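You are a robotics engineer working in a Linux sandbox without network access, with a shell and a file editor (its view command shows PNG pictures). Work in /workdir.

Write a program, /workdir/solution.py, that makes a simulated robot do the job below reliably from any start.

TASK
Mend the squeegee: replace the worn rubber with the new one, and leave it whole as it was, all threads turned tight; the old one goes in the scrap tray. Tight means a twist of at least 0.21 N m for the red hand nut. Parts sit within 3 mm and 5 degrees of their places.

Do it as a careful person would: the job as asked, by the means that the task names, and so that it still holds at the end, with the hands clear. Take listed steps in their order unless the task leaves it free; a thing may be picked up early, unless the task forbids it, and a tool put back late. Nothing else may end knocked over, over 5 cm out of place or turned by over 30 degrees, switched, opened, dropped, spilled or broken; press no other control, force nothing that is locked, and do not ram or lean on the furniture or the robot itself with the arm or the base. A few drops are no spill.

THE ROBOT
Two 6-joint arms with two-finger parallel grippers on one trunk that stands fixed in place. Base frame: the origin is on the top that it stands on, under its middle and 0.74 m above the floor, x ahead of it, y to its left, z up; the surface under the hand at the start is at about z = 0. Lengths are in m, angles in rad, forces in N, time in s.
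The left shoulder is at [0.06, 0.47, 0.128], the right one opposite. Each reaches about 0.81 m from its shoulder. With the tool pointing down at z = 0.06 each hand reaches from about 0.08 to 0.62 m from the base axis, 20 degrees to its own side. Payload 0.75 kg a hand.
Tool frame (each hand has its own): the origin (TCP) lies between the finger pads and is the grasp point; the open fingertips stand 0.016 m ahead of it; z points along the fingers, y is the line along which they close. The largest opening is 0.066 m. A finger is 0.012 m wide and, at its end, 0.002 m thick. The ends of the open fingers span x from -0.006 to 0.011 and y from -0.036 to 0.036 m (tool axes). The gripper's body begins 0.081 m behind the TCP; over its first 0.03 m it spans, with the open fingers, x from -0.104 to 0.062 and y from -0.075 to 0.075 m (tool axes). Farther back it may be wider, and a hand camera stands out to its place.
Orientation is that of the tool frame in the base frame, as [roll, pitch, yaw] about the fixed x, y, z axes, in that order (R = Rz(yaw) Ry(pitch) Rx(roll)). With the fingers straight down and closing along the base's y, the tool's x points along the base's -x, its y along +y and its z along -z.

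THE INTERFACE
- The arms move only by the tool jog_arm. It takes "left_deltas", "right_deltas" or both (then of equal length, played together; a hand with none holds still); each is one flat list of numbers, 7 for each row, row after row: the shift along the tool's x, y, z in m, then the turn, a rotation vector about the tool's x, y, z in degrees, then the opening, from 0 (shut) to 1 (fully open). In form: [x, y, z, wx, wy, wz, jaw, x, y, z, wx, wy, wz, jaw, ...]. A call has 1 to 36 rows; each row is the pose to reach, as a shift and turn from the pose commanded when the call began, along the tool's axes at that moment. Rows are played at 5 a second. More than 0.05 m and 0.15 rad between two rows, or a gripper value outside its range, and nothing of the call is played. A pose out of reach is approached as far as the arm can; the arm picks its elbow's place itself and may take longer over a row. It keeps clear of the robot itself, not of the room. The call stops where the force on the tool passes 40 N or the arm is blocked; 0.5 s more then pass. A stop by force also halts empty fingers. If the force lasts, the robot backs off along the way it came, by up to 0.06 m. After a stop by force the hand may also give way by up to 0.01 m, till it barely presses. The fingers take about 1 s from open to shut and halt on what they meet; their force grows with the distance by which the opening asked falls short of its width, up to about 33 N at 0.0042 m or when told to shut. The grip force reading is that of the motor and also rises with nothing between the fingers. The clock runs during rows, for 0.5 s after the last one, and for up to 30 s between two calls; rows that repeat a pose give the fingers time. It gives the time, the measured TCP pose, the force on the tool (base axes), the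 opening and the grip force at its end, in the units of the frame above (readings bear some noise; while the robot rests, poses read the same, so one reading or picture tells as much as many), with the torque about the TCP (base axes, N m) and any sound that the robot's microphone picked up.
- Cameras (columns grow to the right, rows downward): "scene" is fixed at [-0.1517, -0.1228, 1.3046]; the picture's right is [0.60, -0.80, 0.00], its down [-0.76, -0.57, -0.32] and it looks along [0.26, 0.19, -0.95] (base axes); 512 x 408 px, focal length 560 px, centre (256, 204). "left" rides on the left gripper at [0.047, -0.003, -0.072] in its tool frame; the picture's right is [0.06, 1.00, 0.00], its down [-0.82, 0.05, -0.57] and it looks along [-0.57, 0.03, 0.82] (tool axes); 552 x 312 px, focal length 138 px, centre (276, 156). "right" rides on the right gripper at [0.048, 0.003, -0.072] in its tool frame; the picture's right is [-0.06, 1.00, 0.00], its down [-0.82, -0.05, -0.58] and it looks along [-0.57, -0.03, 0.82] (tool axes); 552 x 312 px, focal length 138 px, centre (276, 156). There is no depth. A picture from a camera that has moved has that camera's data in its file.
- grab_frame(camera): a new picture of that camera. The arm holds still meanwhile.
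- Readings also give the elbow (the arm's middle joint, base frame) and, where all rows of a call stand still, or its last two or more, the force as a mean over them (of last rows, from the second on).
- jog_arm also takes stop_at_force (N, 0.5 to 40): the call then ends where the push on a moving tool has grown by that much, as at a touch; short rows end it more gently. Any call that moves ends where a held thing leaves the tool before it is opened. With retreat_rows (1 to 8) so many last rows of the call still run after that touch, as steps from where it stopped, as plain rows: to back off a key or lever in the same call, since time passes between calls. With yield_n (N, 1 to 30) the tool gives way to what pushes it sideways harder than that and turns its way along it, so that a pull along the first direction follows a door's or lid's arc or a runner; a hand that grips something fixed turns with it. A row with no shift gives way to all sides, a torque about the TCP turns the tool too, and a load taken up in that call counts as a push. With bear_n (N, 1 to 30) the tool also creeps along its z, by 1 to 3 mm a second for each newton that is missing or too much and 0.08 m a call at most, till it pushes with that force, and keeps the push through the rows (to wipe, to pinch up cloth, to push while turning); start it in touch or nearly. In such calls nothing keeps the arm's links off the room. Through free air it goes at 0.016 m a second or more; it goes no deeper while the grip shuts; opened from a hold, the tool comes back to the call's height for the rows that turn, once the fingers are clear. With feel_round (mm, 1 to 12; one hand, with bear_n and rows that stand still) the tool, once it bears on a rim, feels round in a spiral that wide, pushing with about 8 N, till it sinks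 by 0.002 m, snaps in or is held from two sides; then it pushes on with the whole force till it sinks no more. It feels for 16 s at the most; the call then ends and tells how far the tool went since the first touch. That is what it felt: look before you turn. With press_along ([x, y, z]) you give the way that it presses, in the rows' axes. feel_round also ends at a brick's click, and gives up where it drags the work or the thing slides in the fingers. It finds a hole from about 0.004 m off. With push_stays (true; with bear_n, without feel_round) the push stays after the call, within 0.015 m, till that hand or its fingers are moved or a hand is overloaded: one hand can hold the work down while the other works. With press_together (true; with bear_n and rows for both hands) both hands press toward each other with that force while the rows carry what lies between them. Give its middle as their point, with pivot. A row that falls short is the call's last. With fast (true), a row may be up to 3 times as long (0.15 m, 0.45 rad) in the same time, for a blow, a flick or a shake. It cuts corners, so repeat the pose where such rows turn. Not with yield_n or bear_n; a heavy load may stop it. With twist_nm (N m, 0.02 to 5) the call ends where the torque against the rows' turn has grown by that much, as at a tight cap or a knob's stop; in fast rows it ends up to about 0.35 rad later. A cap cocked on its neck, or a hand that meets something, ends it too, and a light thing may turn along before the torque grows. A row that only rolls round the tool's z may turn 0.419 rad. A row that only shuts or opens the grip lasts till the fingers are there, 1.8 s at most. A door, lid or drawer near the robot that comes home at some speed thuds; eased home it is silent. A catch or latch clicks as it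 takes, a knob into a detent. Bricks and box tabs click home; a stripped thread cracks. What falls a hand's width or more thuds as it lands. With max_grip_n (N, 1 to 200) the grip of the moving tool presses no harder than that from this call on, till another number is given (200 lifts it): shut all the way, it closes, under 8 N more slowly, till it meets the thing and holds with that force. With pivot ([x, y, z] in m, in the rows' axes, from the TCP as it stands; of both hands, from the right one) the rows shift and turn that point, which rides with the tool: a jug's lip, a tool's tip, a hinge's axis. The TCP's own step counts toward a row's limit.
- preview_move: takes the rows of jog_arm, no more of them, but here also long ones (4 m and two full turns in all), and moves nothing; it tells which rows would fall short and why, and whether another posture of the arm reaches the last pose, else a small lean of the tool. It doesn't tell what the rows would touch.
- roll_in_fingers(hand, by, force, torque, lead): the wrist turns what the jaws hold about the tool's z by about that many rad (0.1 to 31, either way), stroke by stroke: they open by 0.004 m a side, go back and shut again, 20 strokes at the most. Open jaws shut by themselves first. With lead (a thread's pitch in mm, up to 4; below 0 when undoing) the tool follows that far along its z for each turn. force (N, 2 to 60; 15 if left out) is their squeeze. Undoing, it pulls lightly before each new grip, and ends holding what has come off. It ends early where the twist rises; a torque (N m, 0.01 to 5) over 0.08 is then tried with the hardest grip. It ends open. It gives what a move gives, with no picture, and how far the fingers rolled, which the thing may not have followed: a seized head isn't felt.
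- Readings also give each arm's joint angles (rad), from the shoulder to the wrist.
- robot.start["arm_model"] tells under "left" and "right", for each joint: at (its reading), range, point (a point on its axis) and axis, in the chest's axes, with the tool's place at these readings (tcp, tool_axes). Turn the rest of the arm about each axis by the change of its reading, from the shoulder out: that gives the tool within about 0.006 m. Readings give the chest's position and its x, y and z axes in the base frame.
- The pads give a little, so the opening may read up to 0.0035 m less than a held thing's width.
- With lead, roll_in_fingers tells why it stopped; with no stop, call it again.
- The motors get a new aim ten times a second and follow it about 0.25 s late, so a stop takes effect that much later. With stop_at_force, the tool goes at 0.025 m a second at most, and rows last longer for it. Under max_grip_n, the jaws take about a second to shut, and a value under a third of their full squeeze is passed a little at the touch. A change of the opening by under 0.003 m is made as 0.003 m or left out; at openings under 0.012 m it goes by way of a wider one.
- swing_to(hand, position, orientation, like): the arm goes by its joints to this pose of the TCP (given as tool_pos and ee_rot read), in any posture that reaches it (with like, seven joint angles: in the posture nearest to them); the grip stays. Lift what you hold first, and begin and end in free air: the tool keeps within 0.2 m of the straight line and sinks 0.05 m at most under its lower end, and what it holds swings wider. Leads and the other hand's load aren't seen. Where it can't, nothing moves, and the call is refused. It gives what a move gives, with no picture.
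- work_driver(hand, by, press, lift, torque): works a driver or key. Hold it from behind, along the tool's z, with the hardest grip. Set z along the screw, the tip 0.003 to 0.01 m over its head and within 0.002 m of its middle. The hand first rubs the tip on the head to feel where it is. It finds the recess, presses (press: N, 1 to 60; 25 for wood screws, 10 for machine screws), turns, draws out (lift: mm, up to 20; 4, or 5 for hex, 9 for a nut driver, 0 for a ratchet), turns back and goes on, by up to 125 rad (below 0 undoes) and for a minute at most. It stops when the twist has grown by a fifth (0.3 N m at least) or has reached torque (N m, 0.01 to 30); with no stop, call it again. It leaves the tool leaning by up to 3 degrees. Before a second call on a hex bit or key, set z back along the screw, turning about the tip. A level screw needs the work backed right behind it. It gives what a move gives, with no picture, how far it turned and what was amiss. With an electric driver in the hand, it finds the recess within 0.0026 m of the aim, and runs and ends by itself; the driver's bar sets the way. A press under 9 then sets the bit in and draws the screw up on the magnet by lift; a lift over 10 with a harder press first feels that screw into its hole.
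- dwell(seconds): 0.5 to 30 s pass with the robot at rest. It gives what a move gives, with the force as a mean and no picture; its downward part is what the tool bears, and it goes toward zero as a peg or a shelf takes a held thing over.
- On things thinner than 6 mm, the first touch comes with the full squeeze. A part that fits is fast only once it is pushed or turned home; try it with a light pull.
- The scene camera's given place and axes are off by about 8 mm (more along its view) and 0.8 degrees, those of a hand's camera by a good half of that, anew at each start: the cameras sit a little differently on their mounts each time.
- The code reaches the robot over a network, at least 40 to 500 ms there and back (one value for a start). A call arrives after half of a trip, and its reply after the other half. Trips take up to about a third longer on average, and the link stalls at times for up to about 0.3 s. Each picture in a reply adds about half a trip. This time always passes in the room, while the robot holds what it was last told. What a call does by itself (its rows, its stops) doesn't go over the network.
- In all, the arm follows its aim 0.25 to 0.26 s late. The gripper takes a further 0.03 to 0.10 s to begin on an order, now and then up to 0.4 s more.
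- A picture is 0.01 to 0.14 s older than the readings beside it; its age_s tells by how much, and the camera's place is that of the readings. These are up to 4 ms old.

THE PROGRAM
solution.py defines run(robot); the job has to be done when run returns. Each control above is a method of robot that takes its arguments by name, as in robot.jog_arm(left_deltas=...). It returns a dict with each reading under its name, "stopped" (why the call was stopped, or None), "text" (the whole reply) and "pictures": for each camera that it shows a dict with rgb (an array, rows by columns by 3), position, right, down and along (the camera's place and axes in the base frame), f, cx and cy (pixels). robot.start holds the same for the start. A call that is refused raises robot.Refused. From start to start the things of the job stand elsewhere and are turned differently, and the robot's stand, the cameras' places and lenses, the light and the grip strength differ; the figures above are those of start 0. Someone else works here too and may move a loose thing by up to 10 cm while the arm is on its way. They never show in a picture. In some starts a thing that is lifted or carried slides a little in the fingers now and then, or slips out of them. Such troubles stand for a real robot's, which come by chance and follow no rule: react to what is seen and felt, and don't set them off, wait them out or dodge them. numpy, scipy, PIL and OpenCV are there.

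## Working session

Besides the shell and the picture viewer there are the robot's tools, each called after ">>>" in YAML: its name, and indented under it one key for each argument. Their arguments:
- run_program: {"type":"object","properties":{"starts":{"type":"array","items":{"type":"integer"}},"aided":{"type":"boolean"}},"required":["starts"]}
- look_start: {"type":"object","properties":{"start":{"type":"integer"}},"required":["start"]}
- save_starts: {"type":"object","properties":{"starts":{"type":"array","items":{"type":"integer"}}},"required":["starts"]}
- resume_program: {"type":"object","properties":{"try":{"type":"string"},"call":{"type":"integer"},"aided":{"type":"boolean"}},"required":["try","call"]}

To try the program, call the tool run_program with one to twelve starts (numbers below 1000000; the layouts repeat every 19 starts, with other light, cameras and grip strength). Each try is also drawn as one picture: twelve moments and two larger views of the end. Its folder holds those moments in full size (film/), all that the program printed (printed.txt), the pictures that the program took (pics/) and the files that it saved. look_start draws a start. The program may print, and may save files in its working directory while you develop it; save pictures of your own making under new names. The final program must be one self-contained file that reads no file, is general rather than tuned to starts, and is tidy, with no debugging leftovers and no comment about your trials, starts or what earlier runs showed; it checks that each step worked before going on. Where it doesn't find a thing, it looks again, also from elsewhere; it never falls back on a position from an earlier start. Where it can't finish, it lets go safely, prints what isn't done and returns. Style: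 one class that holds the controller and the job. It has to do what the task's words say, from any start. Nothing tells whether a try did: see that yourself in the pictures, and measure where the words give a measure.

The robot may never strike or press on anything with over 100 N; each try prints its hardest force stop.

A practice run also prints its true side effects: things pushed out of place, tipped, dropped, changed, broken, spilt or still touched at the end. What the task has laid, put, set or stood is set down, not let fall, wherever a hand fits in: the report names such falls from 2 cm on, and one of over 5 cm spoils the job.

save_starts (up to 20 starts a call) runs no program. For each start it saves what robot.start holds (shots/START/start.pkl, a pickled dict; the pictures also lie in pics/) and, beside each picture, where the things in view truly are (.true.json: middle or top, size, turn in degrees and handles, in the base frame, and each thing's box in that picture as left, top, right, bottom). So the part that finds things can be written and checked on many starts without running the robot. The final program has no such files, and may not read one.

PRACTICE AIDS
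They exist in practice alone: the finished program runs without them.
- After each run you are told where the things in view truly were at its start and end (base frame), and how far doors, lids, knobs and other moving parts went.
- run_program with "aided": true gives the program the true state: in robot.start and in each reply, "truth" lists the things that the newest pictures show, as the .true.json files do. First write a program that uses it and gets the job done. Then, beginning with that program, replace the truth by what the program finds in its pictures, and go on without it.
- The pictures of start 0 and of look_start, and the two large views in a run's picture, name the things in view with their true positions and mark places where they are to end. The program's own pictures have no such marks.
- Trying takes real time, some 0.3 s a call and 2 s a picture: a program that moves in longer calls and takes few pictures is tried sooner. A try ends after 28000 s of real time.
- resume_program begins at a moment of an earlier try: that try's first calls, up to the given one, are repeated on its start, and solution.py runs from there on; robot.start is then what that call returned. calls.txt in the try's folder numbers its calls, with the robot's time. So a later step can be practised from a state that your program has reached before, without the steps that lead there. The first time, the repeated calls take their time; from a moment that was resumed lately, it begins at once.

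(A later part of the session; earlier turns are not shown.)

View /workdir/tmp/a.png

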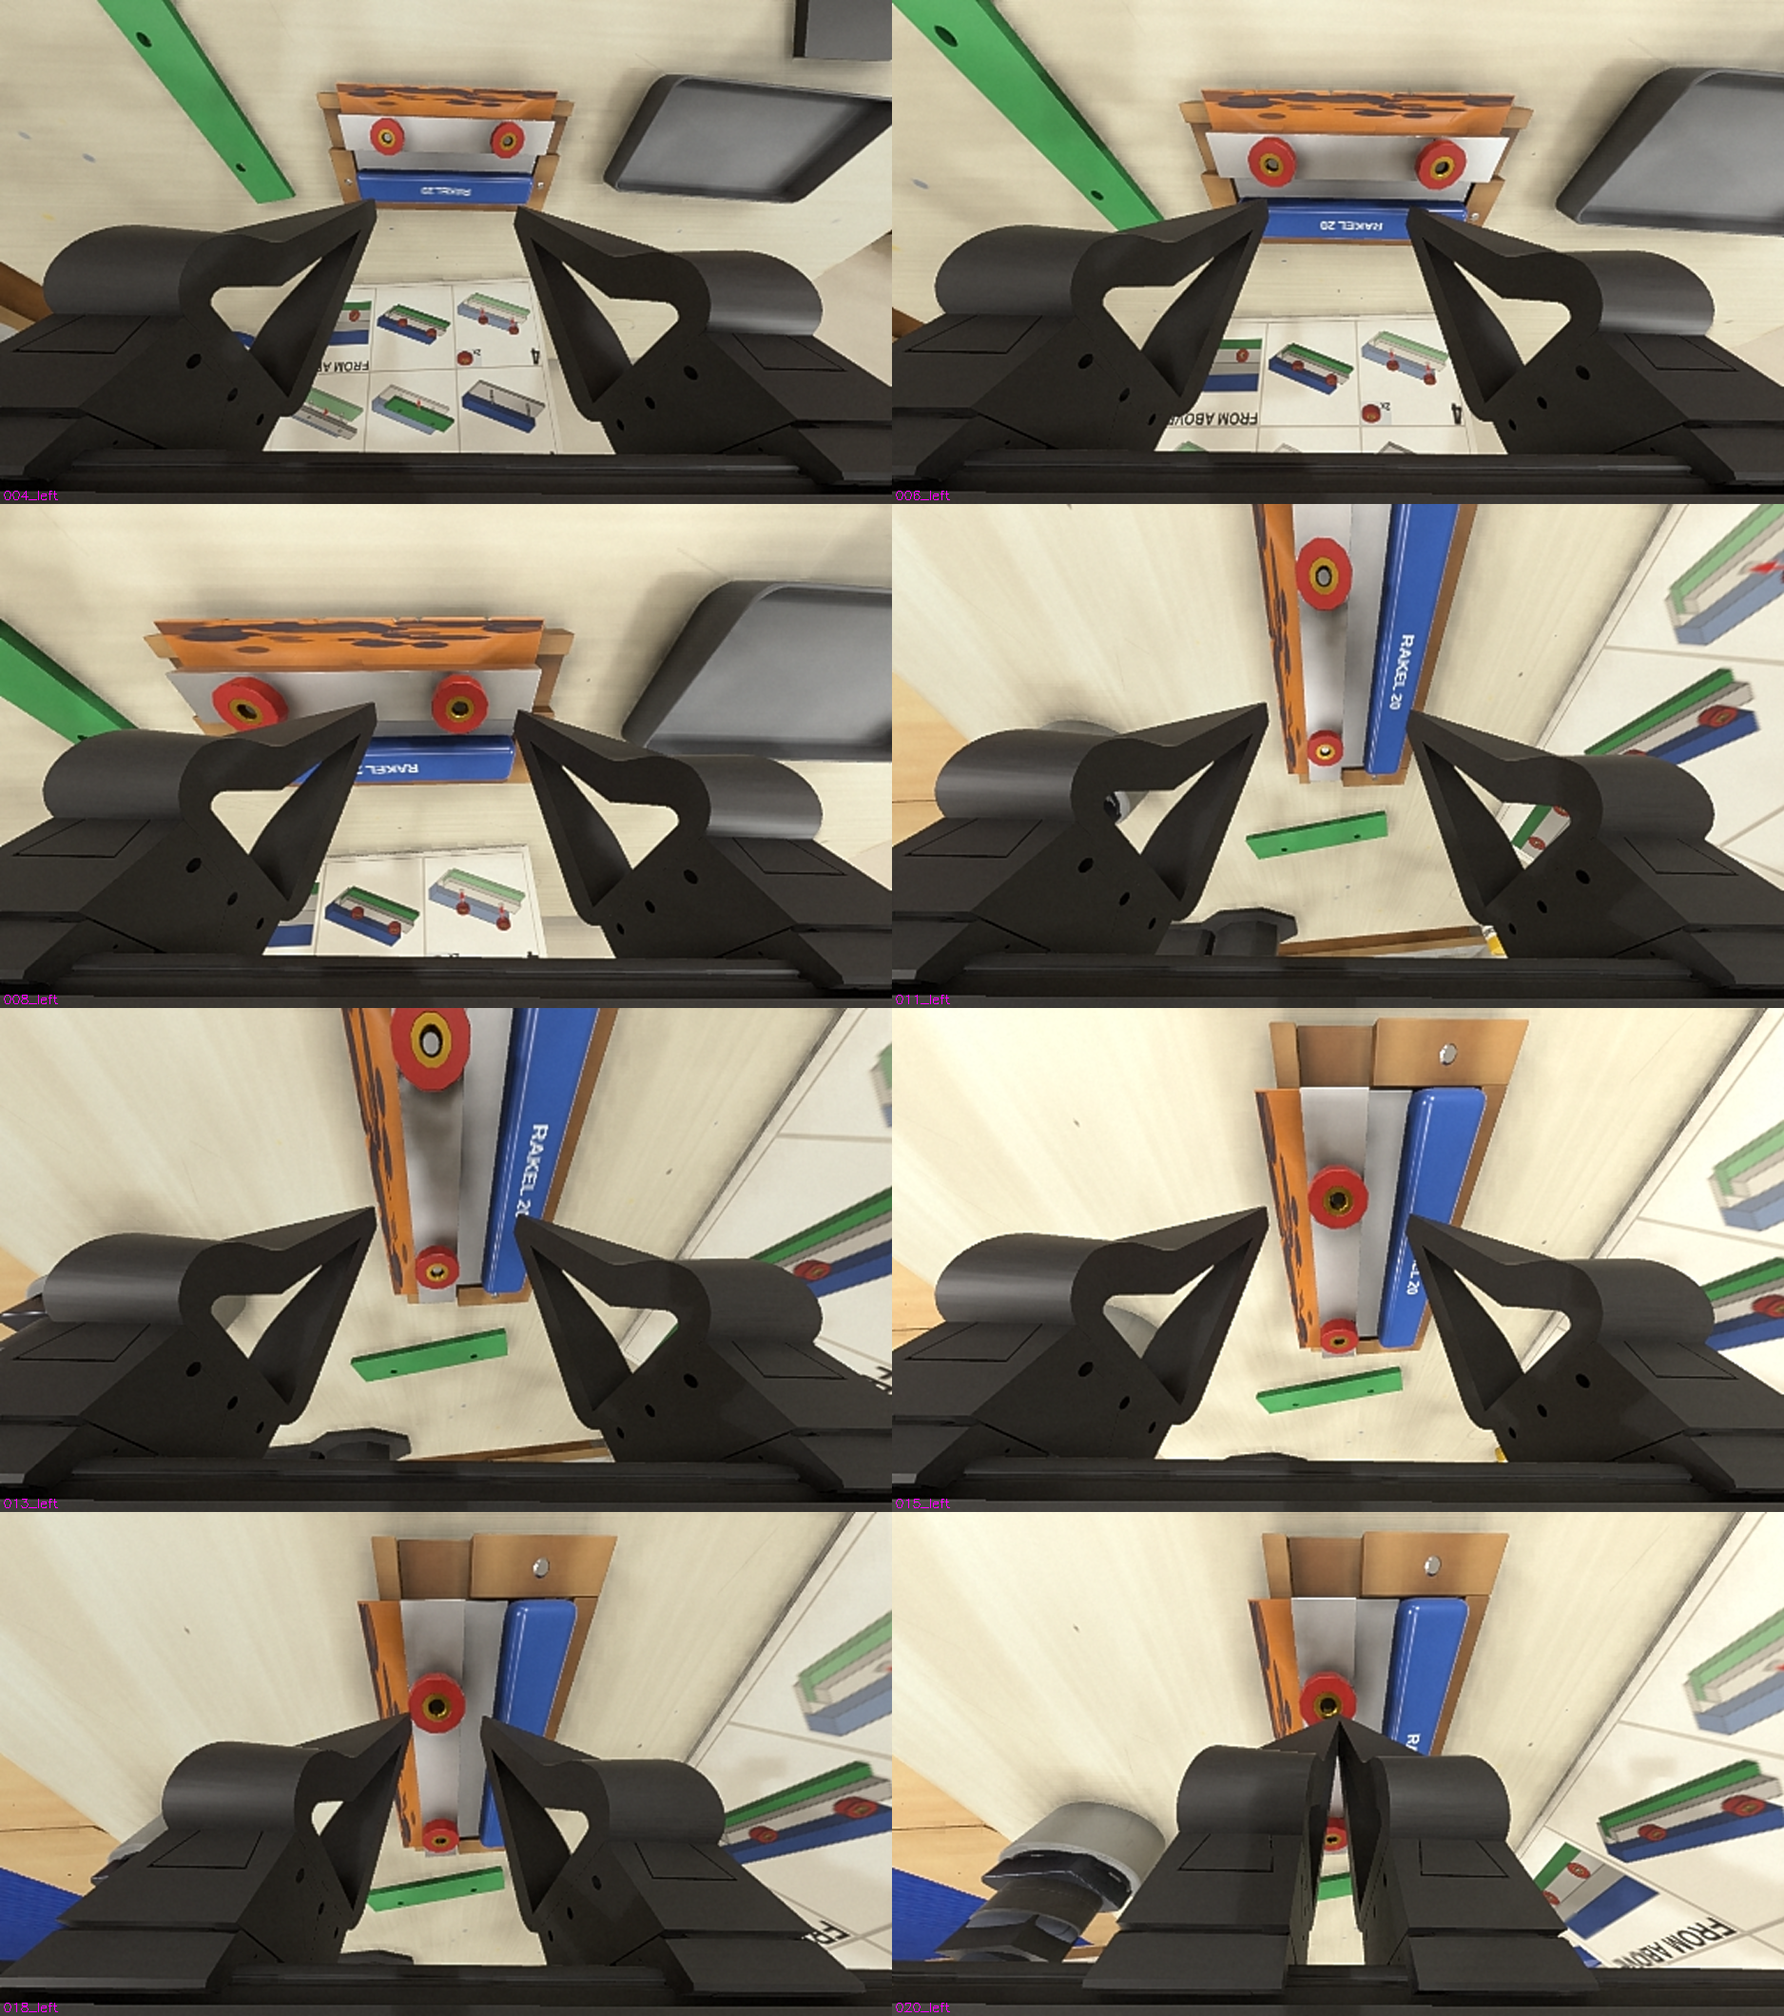

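```bash
cd /workdir; cat > zoom.py <<'EOF'
import cv2, numpy as np, sys
def zoom(im,x0,y0,x1,y1,sc,grid=10):
    if isinstance(im,str): im=cv2.imread(im)
    c=cv2.resize(im[y0:y1,x0:x1],None,fx=sc,fy=sc,interpolation=cv2.INTER_CUBIC)
    if grid:
      for x in range((x0+grid-1)//grid*grid,x1,grid):
        X=int((x-x0+.5)*sc); cv2.line(c,(X,0),(X,8),(255,0,255),1); cv2.putText(c,str(x),(X-10,20),0,.35,(255,0,255),1)
      for y in range((y0+grid-1)//grid*grid,y1,grid):
        Y=int((y-y0+.5)*sc); cv2.line(c,(0,Y),(8,Y),(255,0,255),1); cv2.putText(c,str(y),(10,Y+4),0,.35,(255,0,255),1)
    return c
if __name__=='__main__':
    a=sys.argv; cv2.imwrite(a[2],zoom(a[1],*map(int,a[3:8])))
EOF
python3 zoom.py runs/002_start0/pics/015_left.png tmp/a.png 200 0 410 260 5;python3 zoom.py runs/002_start0/pics/006_left.png tmp/b.png 170 45 410 165 6; python3 zoom.py runs/002_start0/pics/026_right.png tmp/c.png 0 0 552 312 2
```

```text
(no output)
```

View /workdir/tmp/a.png

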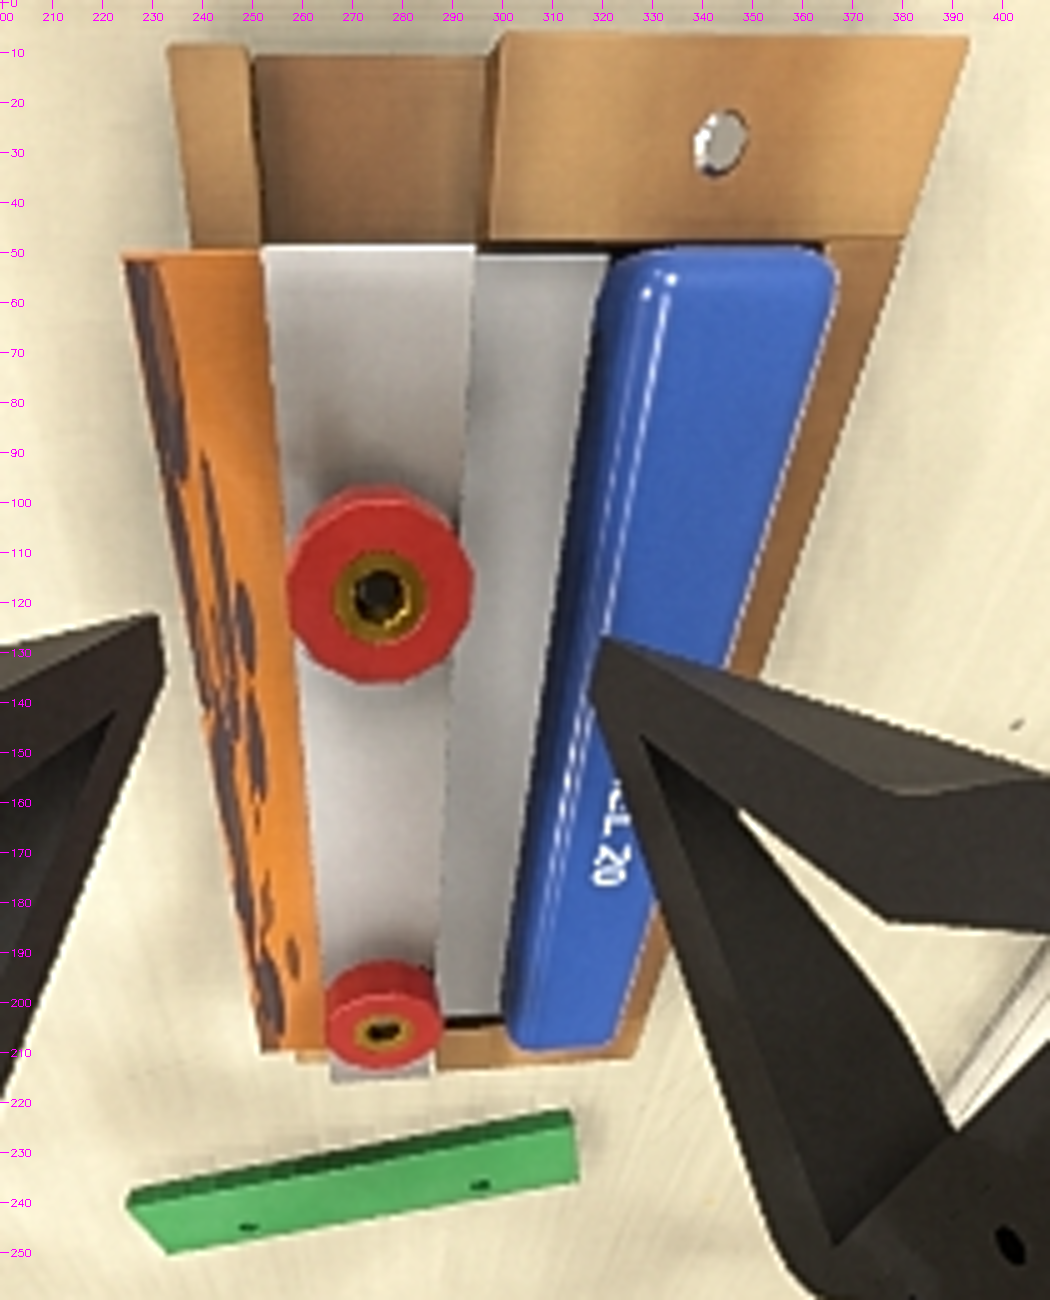

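View /workdir/tmp/b.png

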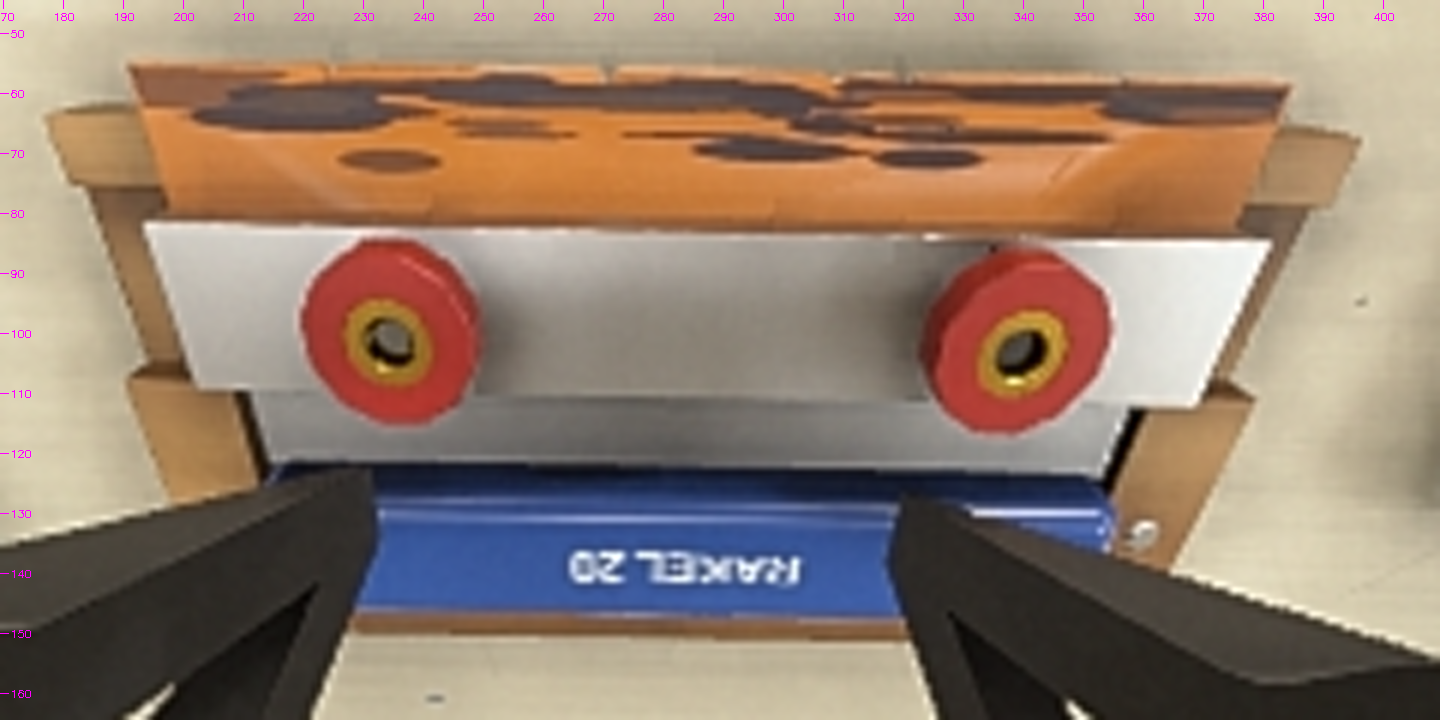

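View /workdir/tmp/c.png

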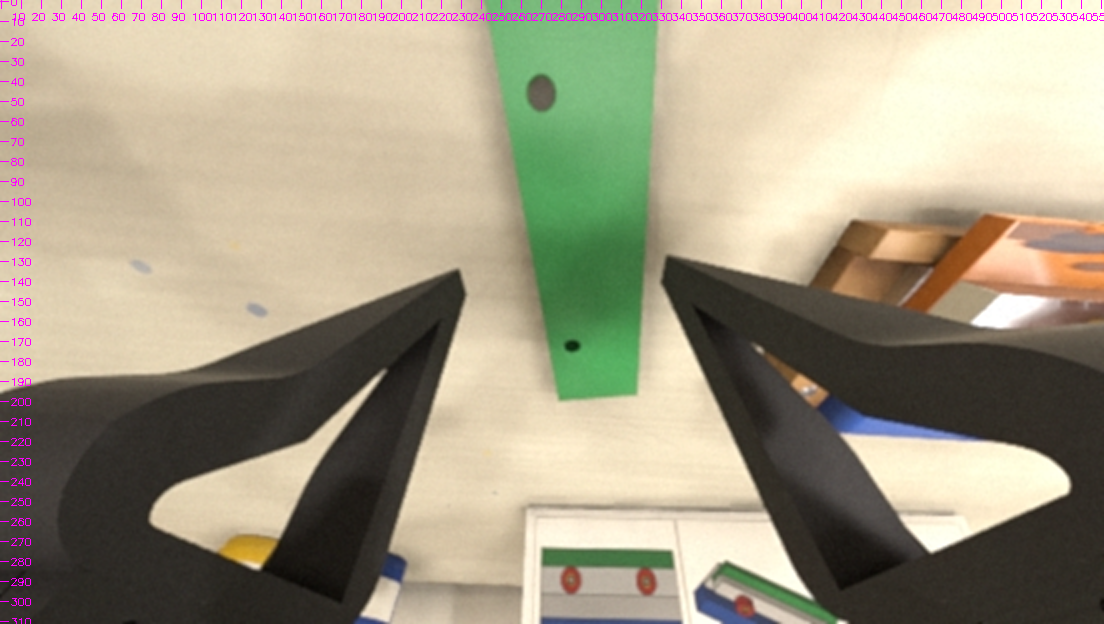

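```bash
cd /workdir; cat > tmp/ba.py <<'EOF'
import numpy as np, json
from scipy.spatial.transform import Rotation as Rot
from scipy.optimize import least_squares
def cam(f):
    d=json.load(open(f)); R=np.array([d['right'],d['down'],d['along']]).T
    return R,np.array(d['position'])-[.23,.1,0]
obs={'015':((200,0,5),[((-.015,.1,.041),(262,245)),((.015,.1,.041),(476,244)),((-.015,-.1,.041),(331,1081)),((.015,-.1,.041),(429,1078)),((-.037,.1,.029),(121,255)),((-.037,-.1,.029),(260,1051)),((0,.055,.057),(380,597)),((0,-.055,.057),(383,1031))],
  dict(A=(166,44),B=(247,44),C=(505,33),D=(969,37),E=(903,236),F=(490,240),G=(256,56),H=(487,56),S=(721,143),P=(609,255),Dm=(633,1058),Cm=(438,1071))),
 '006':((170,45,6),[((-.015,-.1,.041),(144,222)),((-.015,.1,.041),(1272,240)),((.015,-.1,.041),(197,388)),((.015,.1,.041),(1198,406)),((-.037,-.1,.029),(128,64)),((-.037,.1,.029),(1293,85)),((0,-.055,.057),(388,343)),((0,.055,.057),(1023,353))],
  dict(A=(1362,139),B=(1335,203),C=(1255,400),S=(1143,533),Am=(45,117),Bm=(70,183),Cm=(126,379)))}
rays={}
for k,((x0,y0,sc),kn,un) in obs.items():
    R0,p0=cam(f'runs/002_start0/pics/{k}_left.json')
    X=np.array([a for a,b in kn]); U=np.array([b for a,b in kn])/sc+[x0,y0]
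    def res(x):
        R=Rot.from_rotvec(x[3:6]).as_matrix()@R0; c=(X-p0-x[:3])@R
        return (c[:,:2]/c[:,2:]*138.3+[276,156]-U).ravel()
    r=least_squares(res,np.zeros(6)); print(k,np.round(r.x[:3]*1000,1),np.round(np.degrees(r.x[3:]),2),np.round(r.fun,2))
    R=Rot.from_rotvec(r.x[3:6]).as_matrix()@R0; p=p0+r.x[:3]
    for n,u in un.items():
        u=np.array(u)/sc+[x0,y0]; d=R@np.r_[(u-[276,156])/138.3,1]; rays.setdefault(n,[]).append((p,d/np.linalg.norm(d)))
for n,L in rays.items():
    if len(L)>1:
        A=sum(np.eye(3)-np.outer(d,d) for p,d in L); b=sum((np.eye(3)-np.outer(d,d))@p for p,d in L); print(n,np.round(np.linalg.solve(A,b)*1000,1))
    p,d=L[0]; print('   ',n,[np.round((p+d*(z-p[2])/d[2])*1000,1).tolist() for z in (.012,.02,.024)])
EOF
python3 tmp/ba.py
```

```text
015 [-0.  -6.6 11. ] [ 0.36 -3.78 -3.54] [-0.06  0.16 -0.13  0.14 -0.05  0.24  0.14 -0.43  0.23 -0.45  0.1   0.1
 -0.14  0.06  0.03  0.18]
006 [-1.6 -5.4  7.8] [ 0.35 -3.24 -2.74] [-0.26 -0.03 -0.09  0.16 -0.07  0.16 -0.13  0.02  0.22  0.07  0.17 -0.19
  0.15 -0.16 -0.03 -0.01]
A [-28.1 124.9  16.9]
    A [[-29.0, 126.1, 12.0], [-27.8, 124.3, 20.0], [-27.2, 123.4, 24.0]]
B [-16.8 125.3  17. ]
    B [[-16.7, 126.2, 12.0], [-16.2, 124.4, 20.0], [-15.9, 123.5, 24.0]]
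C [ 21.  125.5  21.5]
    C [[22.9, 127.6, 12.0], [21.3, 125.8, 20.0], [20.6, 124.8, 24.0]]
    D [[97.6, 127.7, 12.0], [92.1, 125.8, 20.0], [89.3, 124.9, 24.0]]
    E [[97.5, 102.7, 12.0], [92.0, 102.2, 20.0], [89.2, 101.9, 24.0]]
    F [[22.6, 102.4, 12.0], [21.1, 101.9, 20.0], [20.3, 101.6, 24.0]]
    G [[-15.5, 124.9, 12.0], [-15.0, 123.2, 20.0], [-14.8, 122.3, 24.0]]
    H [[20.3, 125.1, 12.0], [18.9, 123.4, 20.0], [18.2, 122.5, 24.0]]
S [ 55.3 113.7  22. ]
    S [[60.5, 115.1, 12.0], [57.0, 113.9, 20.0], [55.2, 113.3, 24.0]]
    P [[44.2, 100.3, 12.0], [41.5, 99.8, 20.0], [40.2, 99.6, 24.0]]
    Dm [[97.4, -142.5, 12.0], [91.9, -130.1, 20.0], [89.1, -123.9, 24.0]]
Cm [  20.4 -124.8   23.3]
    Cm [[23.1, -142.9, 12.0], [21.5, -130.5, 20.0], [20.8, -124.2, 24.0]]
    Am [[-27.4, -128.3, 12.0], [-28.2, -123.4, 20.0], [-28.7, -121.0, 24.0]]
    Bm [[-16.1, -128.1, 12.0], [-17.5, -123.2, 20.0], [-18.1, -120.8, 24.0]]
```

```bash
cd /workdir; cat > lab.py <<'EOF'
import numpy as np, pickle, os, time
from scipy.spatial.transform import Rotation as Rot
np.set_printoptions(suppress=True, linewidth=200)
def down(yaw, lean=0.0):
    return (Rot.from_euler('z', yaw, degrees=True) * Rot.from_matrix(np.diag([-1., 1, -1])) * Rot.from_euler('y', lean, degrees=True)).as_matrix()
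def truth(r, name):
    return [t for t in r['truth'] if t['name']==name and 'centre' in t]
class C:
    def __init__(s, robot):
        s.r = robot; s.last = robot.start; s.jaw = {h: min(1,robot.start[h+'_width']/0.066) for h in ('left','right')}; s.log = []
    def pose(s, h):
        return np.array(s.last[h + '_tool_pos']), Rot.from_euler('xyz', s.last[h + '_ee_rot']).as_matrix()
    def rel(s, h, d, w=(0,0,0), n=1, hold=0, **kw):
        p0, R0 = s.pose(h)
        d = R0.T @ np.array(d); w = R0.T @ np.array(w)
        rows = []
        for i in list(range(1, n + 1)) + [n]*hold:
            rows += list(d * i / n) + list(w * i / n) + [s.jaw[h]]
        s.last = s.r.jog_arm(**{h + '_deltas': [float(x) for x in rows]}, **kw)
        return s.last
    def move(s, h, p, R, step=0.03, quiet=False, **kw):
        p0, R0 = s.pose(h)
        d = np.array(p) - p0; w = Rot.from_matrix(R @ R0.T).as_rotvec()
        n = int(max(1, np.ceil(np.linalg.norm(d) / step), np.ceil(np.linalg.norm(w) / 0.14)))
        s.rel(h, d, np.degrees(w), n, 1, **kw)
        q, Q = s.pose(h)
        if not quiet: print('move', h, np.round(p, 4), 'err', np.round((q - p) * 1000, 1), np.round(Rot.from_matrix(Q @ R.T).as_rotvec(degrees=True), 1), s.last['stopped'], s.last[h + '_ft_force'])
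    def shot(s, cam, tag=''):
        r = s.r.grab_frame(camera=cam)
        s.log.append(dict(cam=cam, tag=tag, pic=r['pictures'][cam], last={k:v for k,v in s.last.items() if k not in ('pictures','truth')}, truth=r.get('truth')))
        return r['pictures'][cam]
    def save(s):
        pickle.dump(s.log, open('log.pkl', 'wb'))
EOF
cat > solution.py <<'EOF'
import sys; sys.path.insert(0,'/workdir')
from lab import *
def run(robot):
    c = C(robot)
    c.move('right', [0.3, -0.3, 0.25], down(0))
    h='left'
    c.move(h, [0.23, 0.1, 0.2], down(-90))
    c.move(h, [0.23, 0.1, 0.12], down(-90))
    p0,R0=c.pose(h); cmd=np.zeros(3); data=[]
    def rec(tag):
        p,R=c.pose(h); print(tag, c.last['t'], np.round(cmd*1000,1), np.round((p-p0)*1000,1), np.round(Rot.from_matrix(R@R0.T).as_rotvec(degrees=True),2), c.last[h+'_joint angles'], c.last[h+'_ft_force'])
    rec('0')
    c.last=robot.dwell(seconds=3); rec('dwell')
    for ax in (2,0,1):
        for sg,n in ((-1,6),(1,12),(-1,6)):
            for i in range(n):
                d=np.zeros(3); d[ax]=sg*0.002; cmd+=d
                c.rel(h,d); rec('xyz'[ax])
    c.last=robot.dwell(seconds=3); rec('dwell')
    c.save()
EOF
```

```text
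(no output)
```

>>> run_program:
  starts: [0]
  aided: true

```text
start 0: the program ran to its end; ended at 87 s after 77 calls; force stops 0; side effects: none; picture: runs/003_start0/film.png
truly, at the start (base frame, m): new rubber middle [0.221, -0.138, 0.005], turned -168.0 degrees; clamp bar middle [0.23, 0.1, 0.035], turned -90.0 degrees; red hand nut middle [0.23, 0.155, 0.049], turned -90.0 degrees; red hand nut middle [0.23, 0.045, 0.049], turned -90.0 degrees; worn rubber middle [0.218, 0.1, 0.025], turned -90.0 degrees; scrap tray top [0.238, 0.424, 0.004], turned -93.0 degrees; squeegee handle middle [0.26, 0.1, 0.032], turned -90.0 degrees; scrap tray middle [0.238, 0.424, 0.015], turned -93.0 degrees; leaflet middle [0.571, 0.057, 0.133], turned -86.0 degrees
truly, at the end (base frame, m): new rubber middle [0.221, -0.138, 0.005], turned -168.0 degrees; clamp bar middle [0.23, 0.1, 0.035], turned -90.0 degrees; red hand nut middle [0.23, 0.155, 0.049], turned -90.0 degrees; red hand nut middle [0.23, 0.045, 0.049], turned -90.0 degrees; worn rubber middle [0.218, 0.1, 0.025], turned -90.0 degrees; scrap tray top [0.238, 0.424, 0.004], turned -93.0 degrees; squeegee handle middle [0.26, 0.1, 0.032], turned -90.0 degrees; leaflet middle [0.571, 0.057, 0.133], turned -86.0 degrees; scrap tray middle [0.238, 0.424, 0.015], turned -93.0 degrees; blue ink tub middle [0.68, -0.36, 0.04], turned -78.0 degrees
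  0.05 -0.17] [1.148, 0.241, 0.0, 1.621, 0.0, 1.279, -0.431] [-2.9, 10.0, -1.4]
y 65.1 [  0. -12.   0.] [-1.4 -8.  -4.7] [ 0.52  0.05 -0.17] [1.15, 0.246, 0.0, 1.614, 0.0, 1.283, -0.429] [-3.4, 9.1, -2.0]
y 66.1 [  0. -10.   0.] [-1.4 -8.1 -4.6] [ 0.52  0.05 -0.17] [1.15, 0.246, 0.0, 1.614, 0.0, 1.283, -0.429] [0.1, 2.4, 0.2]
y 67.2 [ 0. -8.  0.] [-1.4 -8.1 -5. ] [ 0.52  0.05 -0.17] [1.15, 0.246, 0.0, 1.614, 0.0, 1.281, -0.429] [3.3, -6.7, 2.0]
y 68.2 [ 0. -6.  0.] [-1.9 -6.8 -6.5] [ 0.69  0.18 -0.29] [1.15, 0.246, 0.0, 1.62, 0.0, 1.281, -0.429] [3.2, -8.9, 1.1]
y 69.2 [ 0. -4.  0.] [-2.6 -5.1 -8.8] [ 1.03  0.29 -0.29] [1.15, 0.246, 0.0, 1.628, 0.0, 1.276, -0.429] [4.6, -11.2, 0.8]
y 70.2 [ 0. -2.  0.] [-3.3 -3.1 -8.7] [ 0.92  0.29 -0.29] [1.15, 0.239, 0.0, 1.639, 0.0, 1.274, -0.429] [4.2, -11.7, 0.1]
y 71.1 [0. 0. 0.] [-4.2 -1.2 -8.3] [ 0.92  0.29 -0.29] [1.15, 0.232, 0.0, 1.648, 0.0, 1.271, -0.431] [4.1, -10.8, 0.5]
y 72.1 [0. 2. 0.] [-4.4 -0.3 -8.9] [ 0.92  0.29 -0.4 ] [1.15, 0.229, 0.0, 1.655, 0.0, 1.269, -0.433] [3.1, -11.0, -0.3]
y 73.1 [0. 4. 0.] [-4.6  2.4 -8.5] [ 0.92  0.29 -0.4 ] [1.147, 0.222, 0.0, 1.663, 0.0, 1.267, -0.436] [4.3, -9.5, 0.3]
y 74.1 [0. 6. 0.] [-4.6  3.8 -8. ] [ 1.03  0.29 -0.4 ] [1.147, 0.216, 0.0, 1.669, 0.0, 1.267, -0.436] [3.5, -10.6, 0.1]
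y 75.1 [0. 8. 0.] [-4.6  5.9 -7.9] [ 0.92  0.29 -0.4 ] [1.145, 0.211, 0.0, 1.677, 0.0, 1.264, -0.438] [3.3, -10.7, 0.0]
y 76.1 [ 0. 10.  0.] [-4.5  7.8 -7.6] [ 0.86  0.29 -0.4 ] [1.141, 0.204, 0.0, 1.686, 0.0, 1.26, -0.442] [3.7, -10.4, 0.4]
y 77.1 [ 0. 12.  0.] [-4.2 10.1 -8.2] [ 0.92  0.29 -0.4 ] [1.138, 0.199, 0.0, 1.695, 0.0, 1.257, -0.445] [3.9, -10.9, -0.5]
y 78.1 [ 0. 10.  0.] [-4.2 10.4 -7.8] [ 0.8   0.29 -0.4 ] [1.138, 0.197, 0.0, 1.696, 0.0, 1.257, -0.445] [0.3, -0.6, -1.4]
y 79.1 [0. 8. 0.] [-4.1 10.6 -7.6] [ 0.92  0.29 -0.4 ] [1.138, 0.197, 0.0, 1.696, 0.0, 1.258, -0.443] [-2.0, 3.8, -2.4]
y 80.0 [0. 6. 0.] [-3.4  9.  -5.2] [ 0.63  0.18 -0.34] [1.138, 0.197, 0.0, 1.686, 0.0, 1.262, -0.443] [-2.8, 7.1, -1.9]
y 81.0 [0. 4. 0.] [-2.8  7.6 -4.5] [ 0.52  0.05 -0.29] [1.138, 0.199, 0.0, 1.681, 0.0, 1.262, -0.443] [-3.4, 8.6, -2.4]
y 82.0 [0. 2. 0.] [-2.4  6.3 -3.9] [ 0.52  0.05 -0.29] [1.138, 0.204, 0.0, 1.674, 0.0, 1.265, -0.442] [-4.3, 8.6, -1.9]
y 83.0 [0. 0. 0.] [-1.9  4.2 -4.3] [ 0.52  0.05 -0.29] [1.14, 0.209, 0.0, 1.665, 0.0, 1.269, -0.44] [-3.4, 9.4, -2.7]
dwell 86.8 [0. 0. 0.] [-1.9  3.5 -3.9] [ 0.52  0.05 -0.29] [1.14, 0.211, 0.0, 1.662, 0.0, 1.269, -0.44] [-3.3, 7.7, -1.7]
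```

```bash
cd /workdir; cat runs/003_start0/printed.txt | sed 's/  */ /g'
```

```text
move right [ 0.3 -0.3 0.25] err [0.1 1.8 0. ] [ 0.5 -0. -0. ] None [6.2, 5.3, 4.1]
move left [0.23 0.1 0.2 ] err [ 1.7 3.3 -1.4] [ 0.8 -0.4 0.6] None [-4.1, 8.9, -3.7]
move left [0.23 0.1 0.12] err [ 2. -3.9 3.8] [-0.5 -0.1 -0.2] None [0.5, -0.4, 3.9]
0 7.8 [0. 0. 0.] [0. 0. 0.] [0. 0. 0.] [1.138, 0.215, 0.0, 1.642, 0.003, 1.276, -0.438] [0.5, -0.4, 3.9]
dwell 11.6 [0. 0. 0.] [-0.4 0.2 -0.7] [ 0.12 0.12 -0.06] [1.14, 0.216, 0.0, 1.644, 0.003, 1.276, -0.438] [0.6, -0.6, 3.0]
z 12.6 [ 0. 0. -2.] [-0.5 -0.2 -1.8] [ 0. 0.13 -0.06] [1.14, 0.216, 0.0, 1.648, 0.003, 1.269, -0.438] [0.8, -0.7, 4.6]
z 13.6 [ 0. 0. -4.] [-0.5 -0.3 -4.1] [ 0. 0.13 -0.06] [1.14, 0.22, 0.0, 1.651, 0.003, 1.264, -0.438] [1.1, -0.7, 3.9]
z 14.6 [ 0. 0. -6.] [-0.4 -0.3 -5.6] [ 0. 0.13 -0.06] [1.14, 0.222, 0.0, 1.653, 0.003, 1.258, -0.438] [0.7, -1.2, 4.4]
z 15.6 [ 0. 0. -8.] [-0.4 -0.1 -8.3] [-0.11 0. -0.06] [1.14, 0.222, 0.0, 1.662, 0.003, 1.25, -0.438] [0.5, -0.7, 3.1]
z 16.6 [ 0. 0. -10.] [-0.5 -0.3 -9.3] [-0.11 0. -0.06] [1.14, 0.223, 0.0, 1.663, 0.003, 1.246, -0.438] [0.7, -0.8, 3.6]
z 17.6 [ 0. 0. -12.] [ -0.2 -0.5 -11.7] [-0.11 0.13 -0.06] [1.14, 0.227, 0.0, 1.667, 0.003, 1.239, -0.438] [0.5, -1.3, 4.3]
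z 18.5 [ 0. 0. -10.] [ -0.5 -0.1 -11.9] [ 0.12 0.12 -0.06] [1.14, 0.227, 0.0, 1.667, 0.003, 1.241, -0.438] [-0.1, 1.0, 0.9]
z 19.5 [ 0. 0. -8.] [ -1.3 0.6 -12. ] [ 0.29 0.18 -0.06] [1.14, 0.227, 0.0, 1.667, 0.003, 1.246, -0.438] [-0.8, 0.6, -0.1]
z 20.5 [ 0. 0. -6.] [ -1.7 1.9 -11.8] [ 0.63 0.35 -0.17] [1.14, 0.227, 0.0, 1.667, 0.003, 1.253, -0.438] [-0.2, 2.3, -2.4]
z 21.5 [ 0. 0. -4.] [ -2.4 2.8 -12. ] [ 0.92 0.46 -0.17] [1.14, 0.227, 0.0, 1.667, 0.003, 1.258, -0.438] [-1.1, 2.6, -2.7]
z 22.5 [ 0. 0. -2.] [ -2.3 3. -10.6] [ 1.15 0.58 -0.17] [1.14, 0.227, 0.0, 1.662, 0.003, 1.265, -0.44] [-2.5, 5.3, -3.7]
z 23.5 [0. 0. 0.] [-2.4 3.1 -9.3] [ 1.21 0.69 -0.17] [1.14, 0.227, 0.0, 1.658, 0.003, 1.272, -0.44] [-1.9, 3.4, -4.6]
z 24.5 [0. 0. 2.] [-2.4 2.7 -8.1] [ 1.21 0.69 -0.17] [1.14, 0.227, 0.0, 1.655, 0.003, 1.278, -0.44] [-1.3, 2.2, -4.8]
z 25.5 [0. 0. 4.] [-2.5 3.3 -7.9] [ 1.44 0.81 -0.17] [1.14, 0.227, 0.0, 1.653, 0.003, 1.283, -0.44] [-0.4, 1.1, -4.8]
z 26.4 [0. 0. 6.] [-2.7 3.2 -5.9] [ 1.55 0.8 -0.17] [1.14, 0.227, 0.0, 1.646, 0.003, 1.29, -0.44] [-0.5, 1.3, -5.0]
z 27.4 [0. 0. 8.] [-2.6 3. -4.5] [ 1.61 0.86 -0.17] [1.141, 0.227, 0.0, 1.642, 0.003, 1.297, -0.44] [0.3, 0.8, -5.2]
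z 28.4 [ 0. 0. 10.] [-3. 3.2 -3.4] [ 1.72 0.86 -0.17] [1.141, 0.225, 0.0, 1.639, 0.003, 1.302, -0.44] [0.1, 0.9, -6.0]
z 29.4 [ 0. 0. 12.] [-2.9 3.3 -1.3] [ 1.61 0.86 -0.17] [1.141, 0.225, 0.0, 1.634, 0.003, 1.307, -0.44] [-0.6, 0.6, -5.0]
z 30.4 [ 0. 0. 10.] [-2.8 3.1 -1. ] [ 1.61 0.86 -0.17] [1.141, 0.223, 0.0, 1.634, 0.003, 1.307, -0.44] [0.4, -1.4, -3.9]
z 31.4 [0. 0. 8.] [-2. 1.5 -0.7] [ 1.15 0.69 -0.17] [1.141, 0.223, 0.0, 1.634, 0.003, 1.299, -0.44] [3.5, -5.9, 0.2]
z 32.4 [0. 0. 6.] [-1.5 0.3 -1. ] [ 0.92 0.46 -0.17] [1.141, 0.223, 0.0, 1.634, 0.003, 1.293, -0.44] [2.7, -6.0, 1.7]
z 33.4 [0. 0. 4.] [-1.3 -0.2 -1.2] [ 0.63 0.41 -0.17] [1.141, 0.223, 0.0, 1.635, 0.003, 1.288, -0.44] [3.2, -7.0, 1.4]
z 34.4 [0. 0. 2.] [-1.5 0. -2.5] [ 0.52 0.41 -0.29] [1.141, 0.223, 0.0, 1.639, 0.003, 1.283, -0.44] [2.8, -6.5, 1.6]
z 35.4 [0. 0. 0.] [-1.3 -0.2 -4. ] [ 0.4 0.29 -0.29] [1.141, 0.223, 0.0, 1.646, 0.003, 1.274, -0.44] [2.7, -6.1, 3.1]
x 36.3 [-2. 0. 0.] [-2. 0.4 -5. ] [ 0.52 0.41 -0.29] [1.141, 0.223, 0.0, 1.649, 0.003, 1.272, -0.44] [4.0, -6.4, 1.9]
x 37.3 [-4. 0. 0.] [-3.5 0.1 -5.3] [ 0.63 0.41 -0.4 ] [1.145, 0.223, 0.0, 1.651, 0.003, 1.272, -0.438] [3.9, -6.8, 1.9]
x 38.3 [-6. 0. 0.] [-6.2 0.1 -6.5] [ 0.81 0.52 -0.4 ] [1.152, 0.222, 0.0, 1.655, 0.003, 1.272, -0.433] [5.1, -8.7, 1.0]
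x 39.3 [-8. 0. 0.] [-7.9 -0.2 -6.8] [ 0.81 0.52 -0.4 ] [1.155, 0.222, 0.0, 1.656, 0.003, 1.272, -0.428] [4.6, -7.5, 0.4]
x 40.3 [-10. 0. 0.] [-10. 0.8 -8.4] [ 1.04 0.58 -0.4 ] [1.159, 0.222, 0.0, 1.663, 0.003, 1.269, -0.424] [6.0, -10.2, 0.9]
x 41.3 [-12. 0. 0.] [-12.3 0.7 -8.2] [ 1.04 0.58 -0.4 ] [1.164, 0.218, 0.0, 1.667, 0.003, 1.269, -0.419] [4.7, -11.3, 0.1]
x 42.3 [-10. 0. 0.] [-12.3 0.8 -8.2] [ 1.04 0.58 -0.4 ] [1.164, 0.218, 0.0, 1.667, 0.003, 1.269, -0.419] [4.0, -7.1, -1.2]
x 43.3 [-8. 0. 0.] [-12.3 0.8 -8.1] [ 1.04 0.58 -0.52] [1.164, 0.218, 0.0, 1.667, 0.003, 1.269, -0.421] [1.4, -2.6, -1.5]
x 44.3 [-6. 0. 0.] [-11.8 0.9 -8. ] [ 1.04 0.57 -0.57] [1.162, 0.218, 0.0, 1.667, 0.003, 1.269, -0.424] [-1.5, 1.1, -2.2]
x 45.4 [-4. 0. 0.] [-9.7 1.6 -8.1] [ 1.04 0.57 -0.57] [1.157, 0.218, 0.0, 1.667, 0.003, 1.269, -0.429] [-3.1, 4.3, -2.9]
x 46.3 [-2. 0. 0.] [-7.8 2.1 -7.7] [ 1.04 0.57 -0.57] [1.152, 0.218, 0.0, 1.665, 0.003, 1.271, -0.435] [-3.2, 4.5, -3.3]
x 47.3 [0. 0. 0.] [-6.3 1.8 -6.3] [ 0.81 0.46 -0.57] [1.15, 0.218, 0.0, 1.66, 0.003, 1.271, -0.436] [-5.3, 6.5, -2.2]
x 48.3 [2. 0. 0.] [-3.5 1.8 -4.7] [ 0.63 0.41 -0.57] [1.143, 0.218, 0.0, 1.655, 0.003, 1.274, -0.442] [-4.9, 7.7, -1.9]
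x 49.3 [4. 0. 0.] [-1.2 1.4 -4.4] [ 0.52 0.41 -0.57] [1.138, 0.22, 0.0, 1.651, 0.003, 1.274, -0.447] [-5.5, 9.2, -2.2]
x 50.3 [6. 0. 0.] [-0.1 1.5 -4.1] [ 0.52 0.41 -0.57] [1.136, 0.222, 0.0, 1.648, 0.003, 1.276, -0.45] [-5.4, 9.2, -2.8]
x 51.3 [8. 0. 0.] [ 2. 1.1 -4. ] [ 0.52 0.41 -0.57] [1.133, 0.225, 0.0, 1.641, 0.003, 1.279, -0.454] [-5.3, 7.9, -2.1]
x 52.2 [10. 0. 0.] [ 3.9 1.5 -4.4] [ 0.63 0.41 -0.57] [1.127, 0.227, 0.0, 1.641, 0.003, 1.279, -0.459] [-4.4, 7.8, -1.2]
x 53.2 [12. 0. 0.] [ 6.2 1.7 -4. ] [ 0.52 0.41 -0.57] [1.122, 0.23, 0.0, 1.635, 0.003, 1.279, -0.464] [-4.6, 7.8, -2.2]
x 54.2 [10. 0. 0.] [ 6.3 1.7 -3.9] [ 0.52 0.41 -0.57] [1.122, 0.23, 0.0, 1.635, 0.003, 1.279, -0.464] [-2.5, 4.0, -0.8]
x 55.2 [8. 0. 0.] [ 6.4 1.5 -3.9] [ 0.52 0.41 -0.57] [1.122, 0.23, 0.0, 1.635, 0.003, 1.279, -0.464] [0.9, 0.5, 1.5]
x 56.2 [6. 0. 0.] [ 5.5 0.4 -4.2] [ 0.4 0.29 -0.4 ] [1.126, 0.23, 0.0, 1.635, 0.003, 1.278, -0.459] [3.0, -4.7, 1.7]
x 57.2 [4. 0. 0.] [ 3.8 0.3 -5.1] [ 0.52 0.41 -0.4 ] [1.129, 0.23, 0.0, 1.637, 0.003, 1.276, -0.454] [3.7, -5.0, 2.3]
x 58.2 [2. 0. 0.] [ 1.3 0.4 -6. ] [ 0.63 0.29 -0.17] [1.134, 0.23, 0.0, 1.642, 0.002, 1.274, -0.445] [4.4, -7.6, 0.8]
x 59.2 [0. 0. 0.] [-0.5 0.2 -7.2] [ 0.8 0.29 -0.17] [1.14, 0.23, 0.0, 1.646, 0.0, 1.272, -0.438] [5.5, -8.8, 1.1]
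y 60.2 [ 0. -2. 0.] [-1.6 -0.2 -7. ] [ 0.8 0.29 -0.17] [1.143, 0.229, 0.0, 1.648, 0.0, 1.272, -0.436] [2.0, -1.2, -2.3]
y 61.2 [ 0. -4. 0.] [-2.2 -0.6 -7. ] [ 0.8 0.29 -0.29] [1.145, 0.229, 0.0, 1.648, 0.0, 1.272, -0.435] [-0.4, 4.0, -1.5]
y 62.1 [ 0. -6. 0.] [-1.9 -2.4 -4.6] [ 0.52 0.05 -0.17] [1.147, 0.229, 0.0, 1.637, 0.0, 1.276, -0.433] [-3.2, 8.1, -2.1]
y 63.1 [ 0. -8. 0.] [-1.5 -4.2 -4.1] [ 0.52 0.05 -0.17] [1.147, 0.234, 0.0, 1.63, 0.0, 1.278, -0.433] [-3.6, 10.6, -2.5]
y 64.1 [ 0. -10. 0.] [-1.3 -5.9 -4.6] [ 0.52 0.05 -0.17] [1.148, 0.241, 0.0, 1.621, 0.0, 1.279, -0.431] [-2.9, 10.0, -1.4]
y 65.1 [ 0. -12. 0.] [-1.4 -8. -4.7] [ 0.52 0.05 -0.17] [1.15, 0.246, 0.0, 1.614, 0.0, 1.283, -0.429] [-3.4, 9.1, -2.0]
y 66.1 [ 0. -10. 0.] [-1.4 -8.1 -4.6] [ 0.52 0.05 -0.17] [1.15, 0.246, 0.0, 1.614, 0.0, 1.283, -0.429] [0.1, 2.4, 0.2]
y 67.2 [ 0. -8. 0.] [-1.4 -8.1 -5. ] [ 0.52 0.05 -0.17] [1.15, 0.246, 0.0, 1.614, 0.0, 1.281, -0.429] [3.3, -6.7, 2.0]
y 68.2 [ 0. -6. 0.] [-1.9 -6.8 -6.5] [ 0.69 0.18 -0.29] [1.15, 0.246, 0.0, 1.62, 0.0, 1.281, -0.429] [3.2, -8.9, 1.1]
y 69.2 [ 0. -4. 0.] [-2.6 -5.1 -8.8] [ 1.03 0.29 -0.29] [1.15, 0.246, 0.0, 1.628, 0.0, 1.276, -0.429] [4.6, -11.2, 0.8]
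y 70.2 [ 0. -2. 0.] [-3.3 -3.1 -8.7] [ 0.92 0.29 -0.29] [1.15, 0.239, 0.0, 1.639, 0.0, 1.274, -0.429] [4.2, -11.7, 0.1]
y 71.1 [0. 0. 0.] [-4.2 -1.2 -8.3] [ 0.92 0.29 -0.29] [1.15, 0.232, 0.0, 1.648, 0.0, 1.271, -0.431] [4.1, -10.8, 0.5]
y 72.1 [0. 2. 0.] [-4.4 -0.3 -8.9] [ 0.92 0.29 -0.4 ] [1.15, 0.229, 0.0, 1.655, 0.0, 1.269, -0.433] [3.1, -11.0, -0.3]
y 73.1 [0. 4. 0.] [-4.6 2.4 -8.5] [ 0.92 0.29 -0.4 ] [1.147, 0.222, 0.0, 1.663, 0.0, 1.267, -0.436] [4.3, -9.5, 0.3]
y 74.1 [0. 6. 0.] [-4.6 3.8 -8. ] [ 1.03 0.29 -0.4 ] [1.147, 0.216, 0.0, 1.669, 0.0, 1.267, -0.436] [3.5, -10.6, 0.1]
y 75.1 [0. 8. 0.] [-4.6 5.9 -7.9] [ 0.92 0.29 -0.4 ] [1.145, 0.211, 0.0, 1.677, 0.0, 1.264, -0.438] [3.3, -10.7, 0.0]
y 76.1 [ 0. 10. 0.] [-4.5 7.8 -7.6] [ 0.86 0.29 -0.4 ] [1.141, 0.204, 0.0, 1.686, 0.0, 1.26, -0.442] [3.7, -10.4, 0.4]
y 77.1 [ 0. 12. 0.] [-4.2 10.1 -8.2] [ 0.92 0.29 -0.4 ] [1.138, 0.199, 0.0, 1.695, 0.0, 1.257, -0.445] [3.9, -10.9, -0.5]
y 78.1 [ 0. 10. 0.] [-4.2 10.4 -7.8] [ 0.8 0.29 -0.4 ] [1.138, 0.197, 0.0, 1.696, 0.0, 1.257, -0.445] [0.3, -0.6, -1.4]
y 79.1 [0. 8. 0.] [-4.1 10.6 -7.6] [ 0.92 0.29 -0.4 ] [1.138, 0.197, 0.0, 1.696, 0.0, 1.258, -0.443] [-2.0, 3.8, -2.4]
y 80.0 [0. 6. 0.] [-3.4 9. -5.2] [ 0.63 0.18 -0.34] [1.138, 0.197, 0.0, 1.686, 0.0, 1.262, -0.443] [-2.8, 7.1, -1.9]
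y 81.0 [0. 4. 0.] [-2.8 7.6 -4.5] [ 0.52 0.05 -0.29] [1.138, 0.199, 0.0, 1.681, 0.0, 1.262, -0.443] [-3.4, 8.6, -2.4]
y 82.0 [0. 2. 0.] [-2.4 6.3 -3.9] [ 0.52 0.05 -0.29] [1.138, 0.204, 0.0, 1.674, 0.0, 1.265, -0.442] [-4.3, 8.6, -1.9]
y 83.0 [0. 0. 0.] [-1.9 4.2 -4.3] [ 0.52 0.05 -0.29] [1.14, 0.209, 0.0, 1.665, 0.0, 1.269, -0.44] [-3.4, 9.4, -2.7]
dwell 86.8 [0. 0. 0.] [-1.9 3.5 -3.9] [ 0.52 0.05 -0.29] [1.14, 0.211, 0.0, 1.662, 0.0, 1.269, -0.44] [-3.3, 7.7, -1.7]
```

```bash
cd /workdir; cat > solution.py <<'EOF'
import sys; sys.path.insert(0,'/workdir')
from lab import *
def run(robot):
    c = C(robot)
    sq=np.array(truth(robot.start,'squeegee handle')[0]['centre'])-[0.03,0,0.032]
    S={'left':1,'right':-1}
    for h,s in S.items(): c.move(h,[0.3,0.4*s,0.27],down(0),quiet=True)
    c.shot('scene','park')
    for h,s in S.items():
        c.move(h,[0.27,0.3*s,0.2],down(0),quiet=True)
        for j in (1,0.6,0.2):
            c.jaw[h]=j; c.rel(h,[0,0,0],hold=3); c.shot(h,'jaw')
        c.jaw[h]=1
        y=s*max(s*sq[1]+0.02,-0.02)
        c.move(h,[sq[0],y,0.22],down(0),quiet=True); c.shot(h,'high')
        c.move(h,[sq[0],y,0.12],down(0),quiet=True)
        for yaw in (0,-45,-90,-135):
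            c.move(h,[sq[0],y,0.12],down(yaw*s),quiet=True); c.shot(h,'roll')
        c.move(h,[sq[0]-0.08,y+s*0.05,0.1],down(-45*s),quiet=True); c.shot(h,'side')
        c.move(h,[sq[0],y+s*0.15,0.15],down(-90*s),quiet=True); c.shot(h,'side')
        c.move(h,[0.3,0.4*s,0.27],down(0),quiet=True)
    c.log.append(dict(sq=sq,model=robot.start['arm_model'],start={k:v for k,v in robot.start.items() if k!='pictures'}))
    c.save()
EOF
```

```text
(no output)
```

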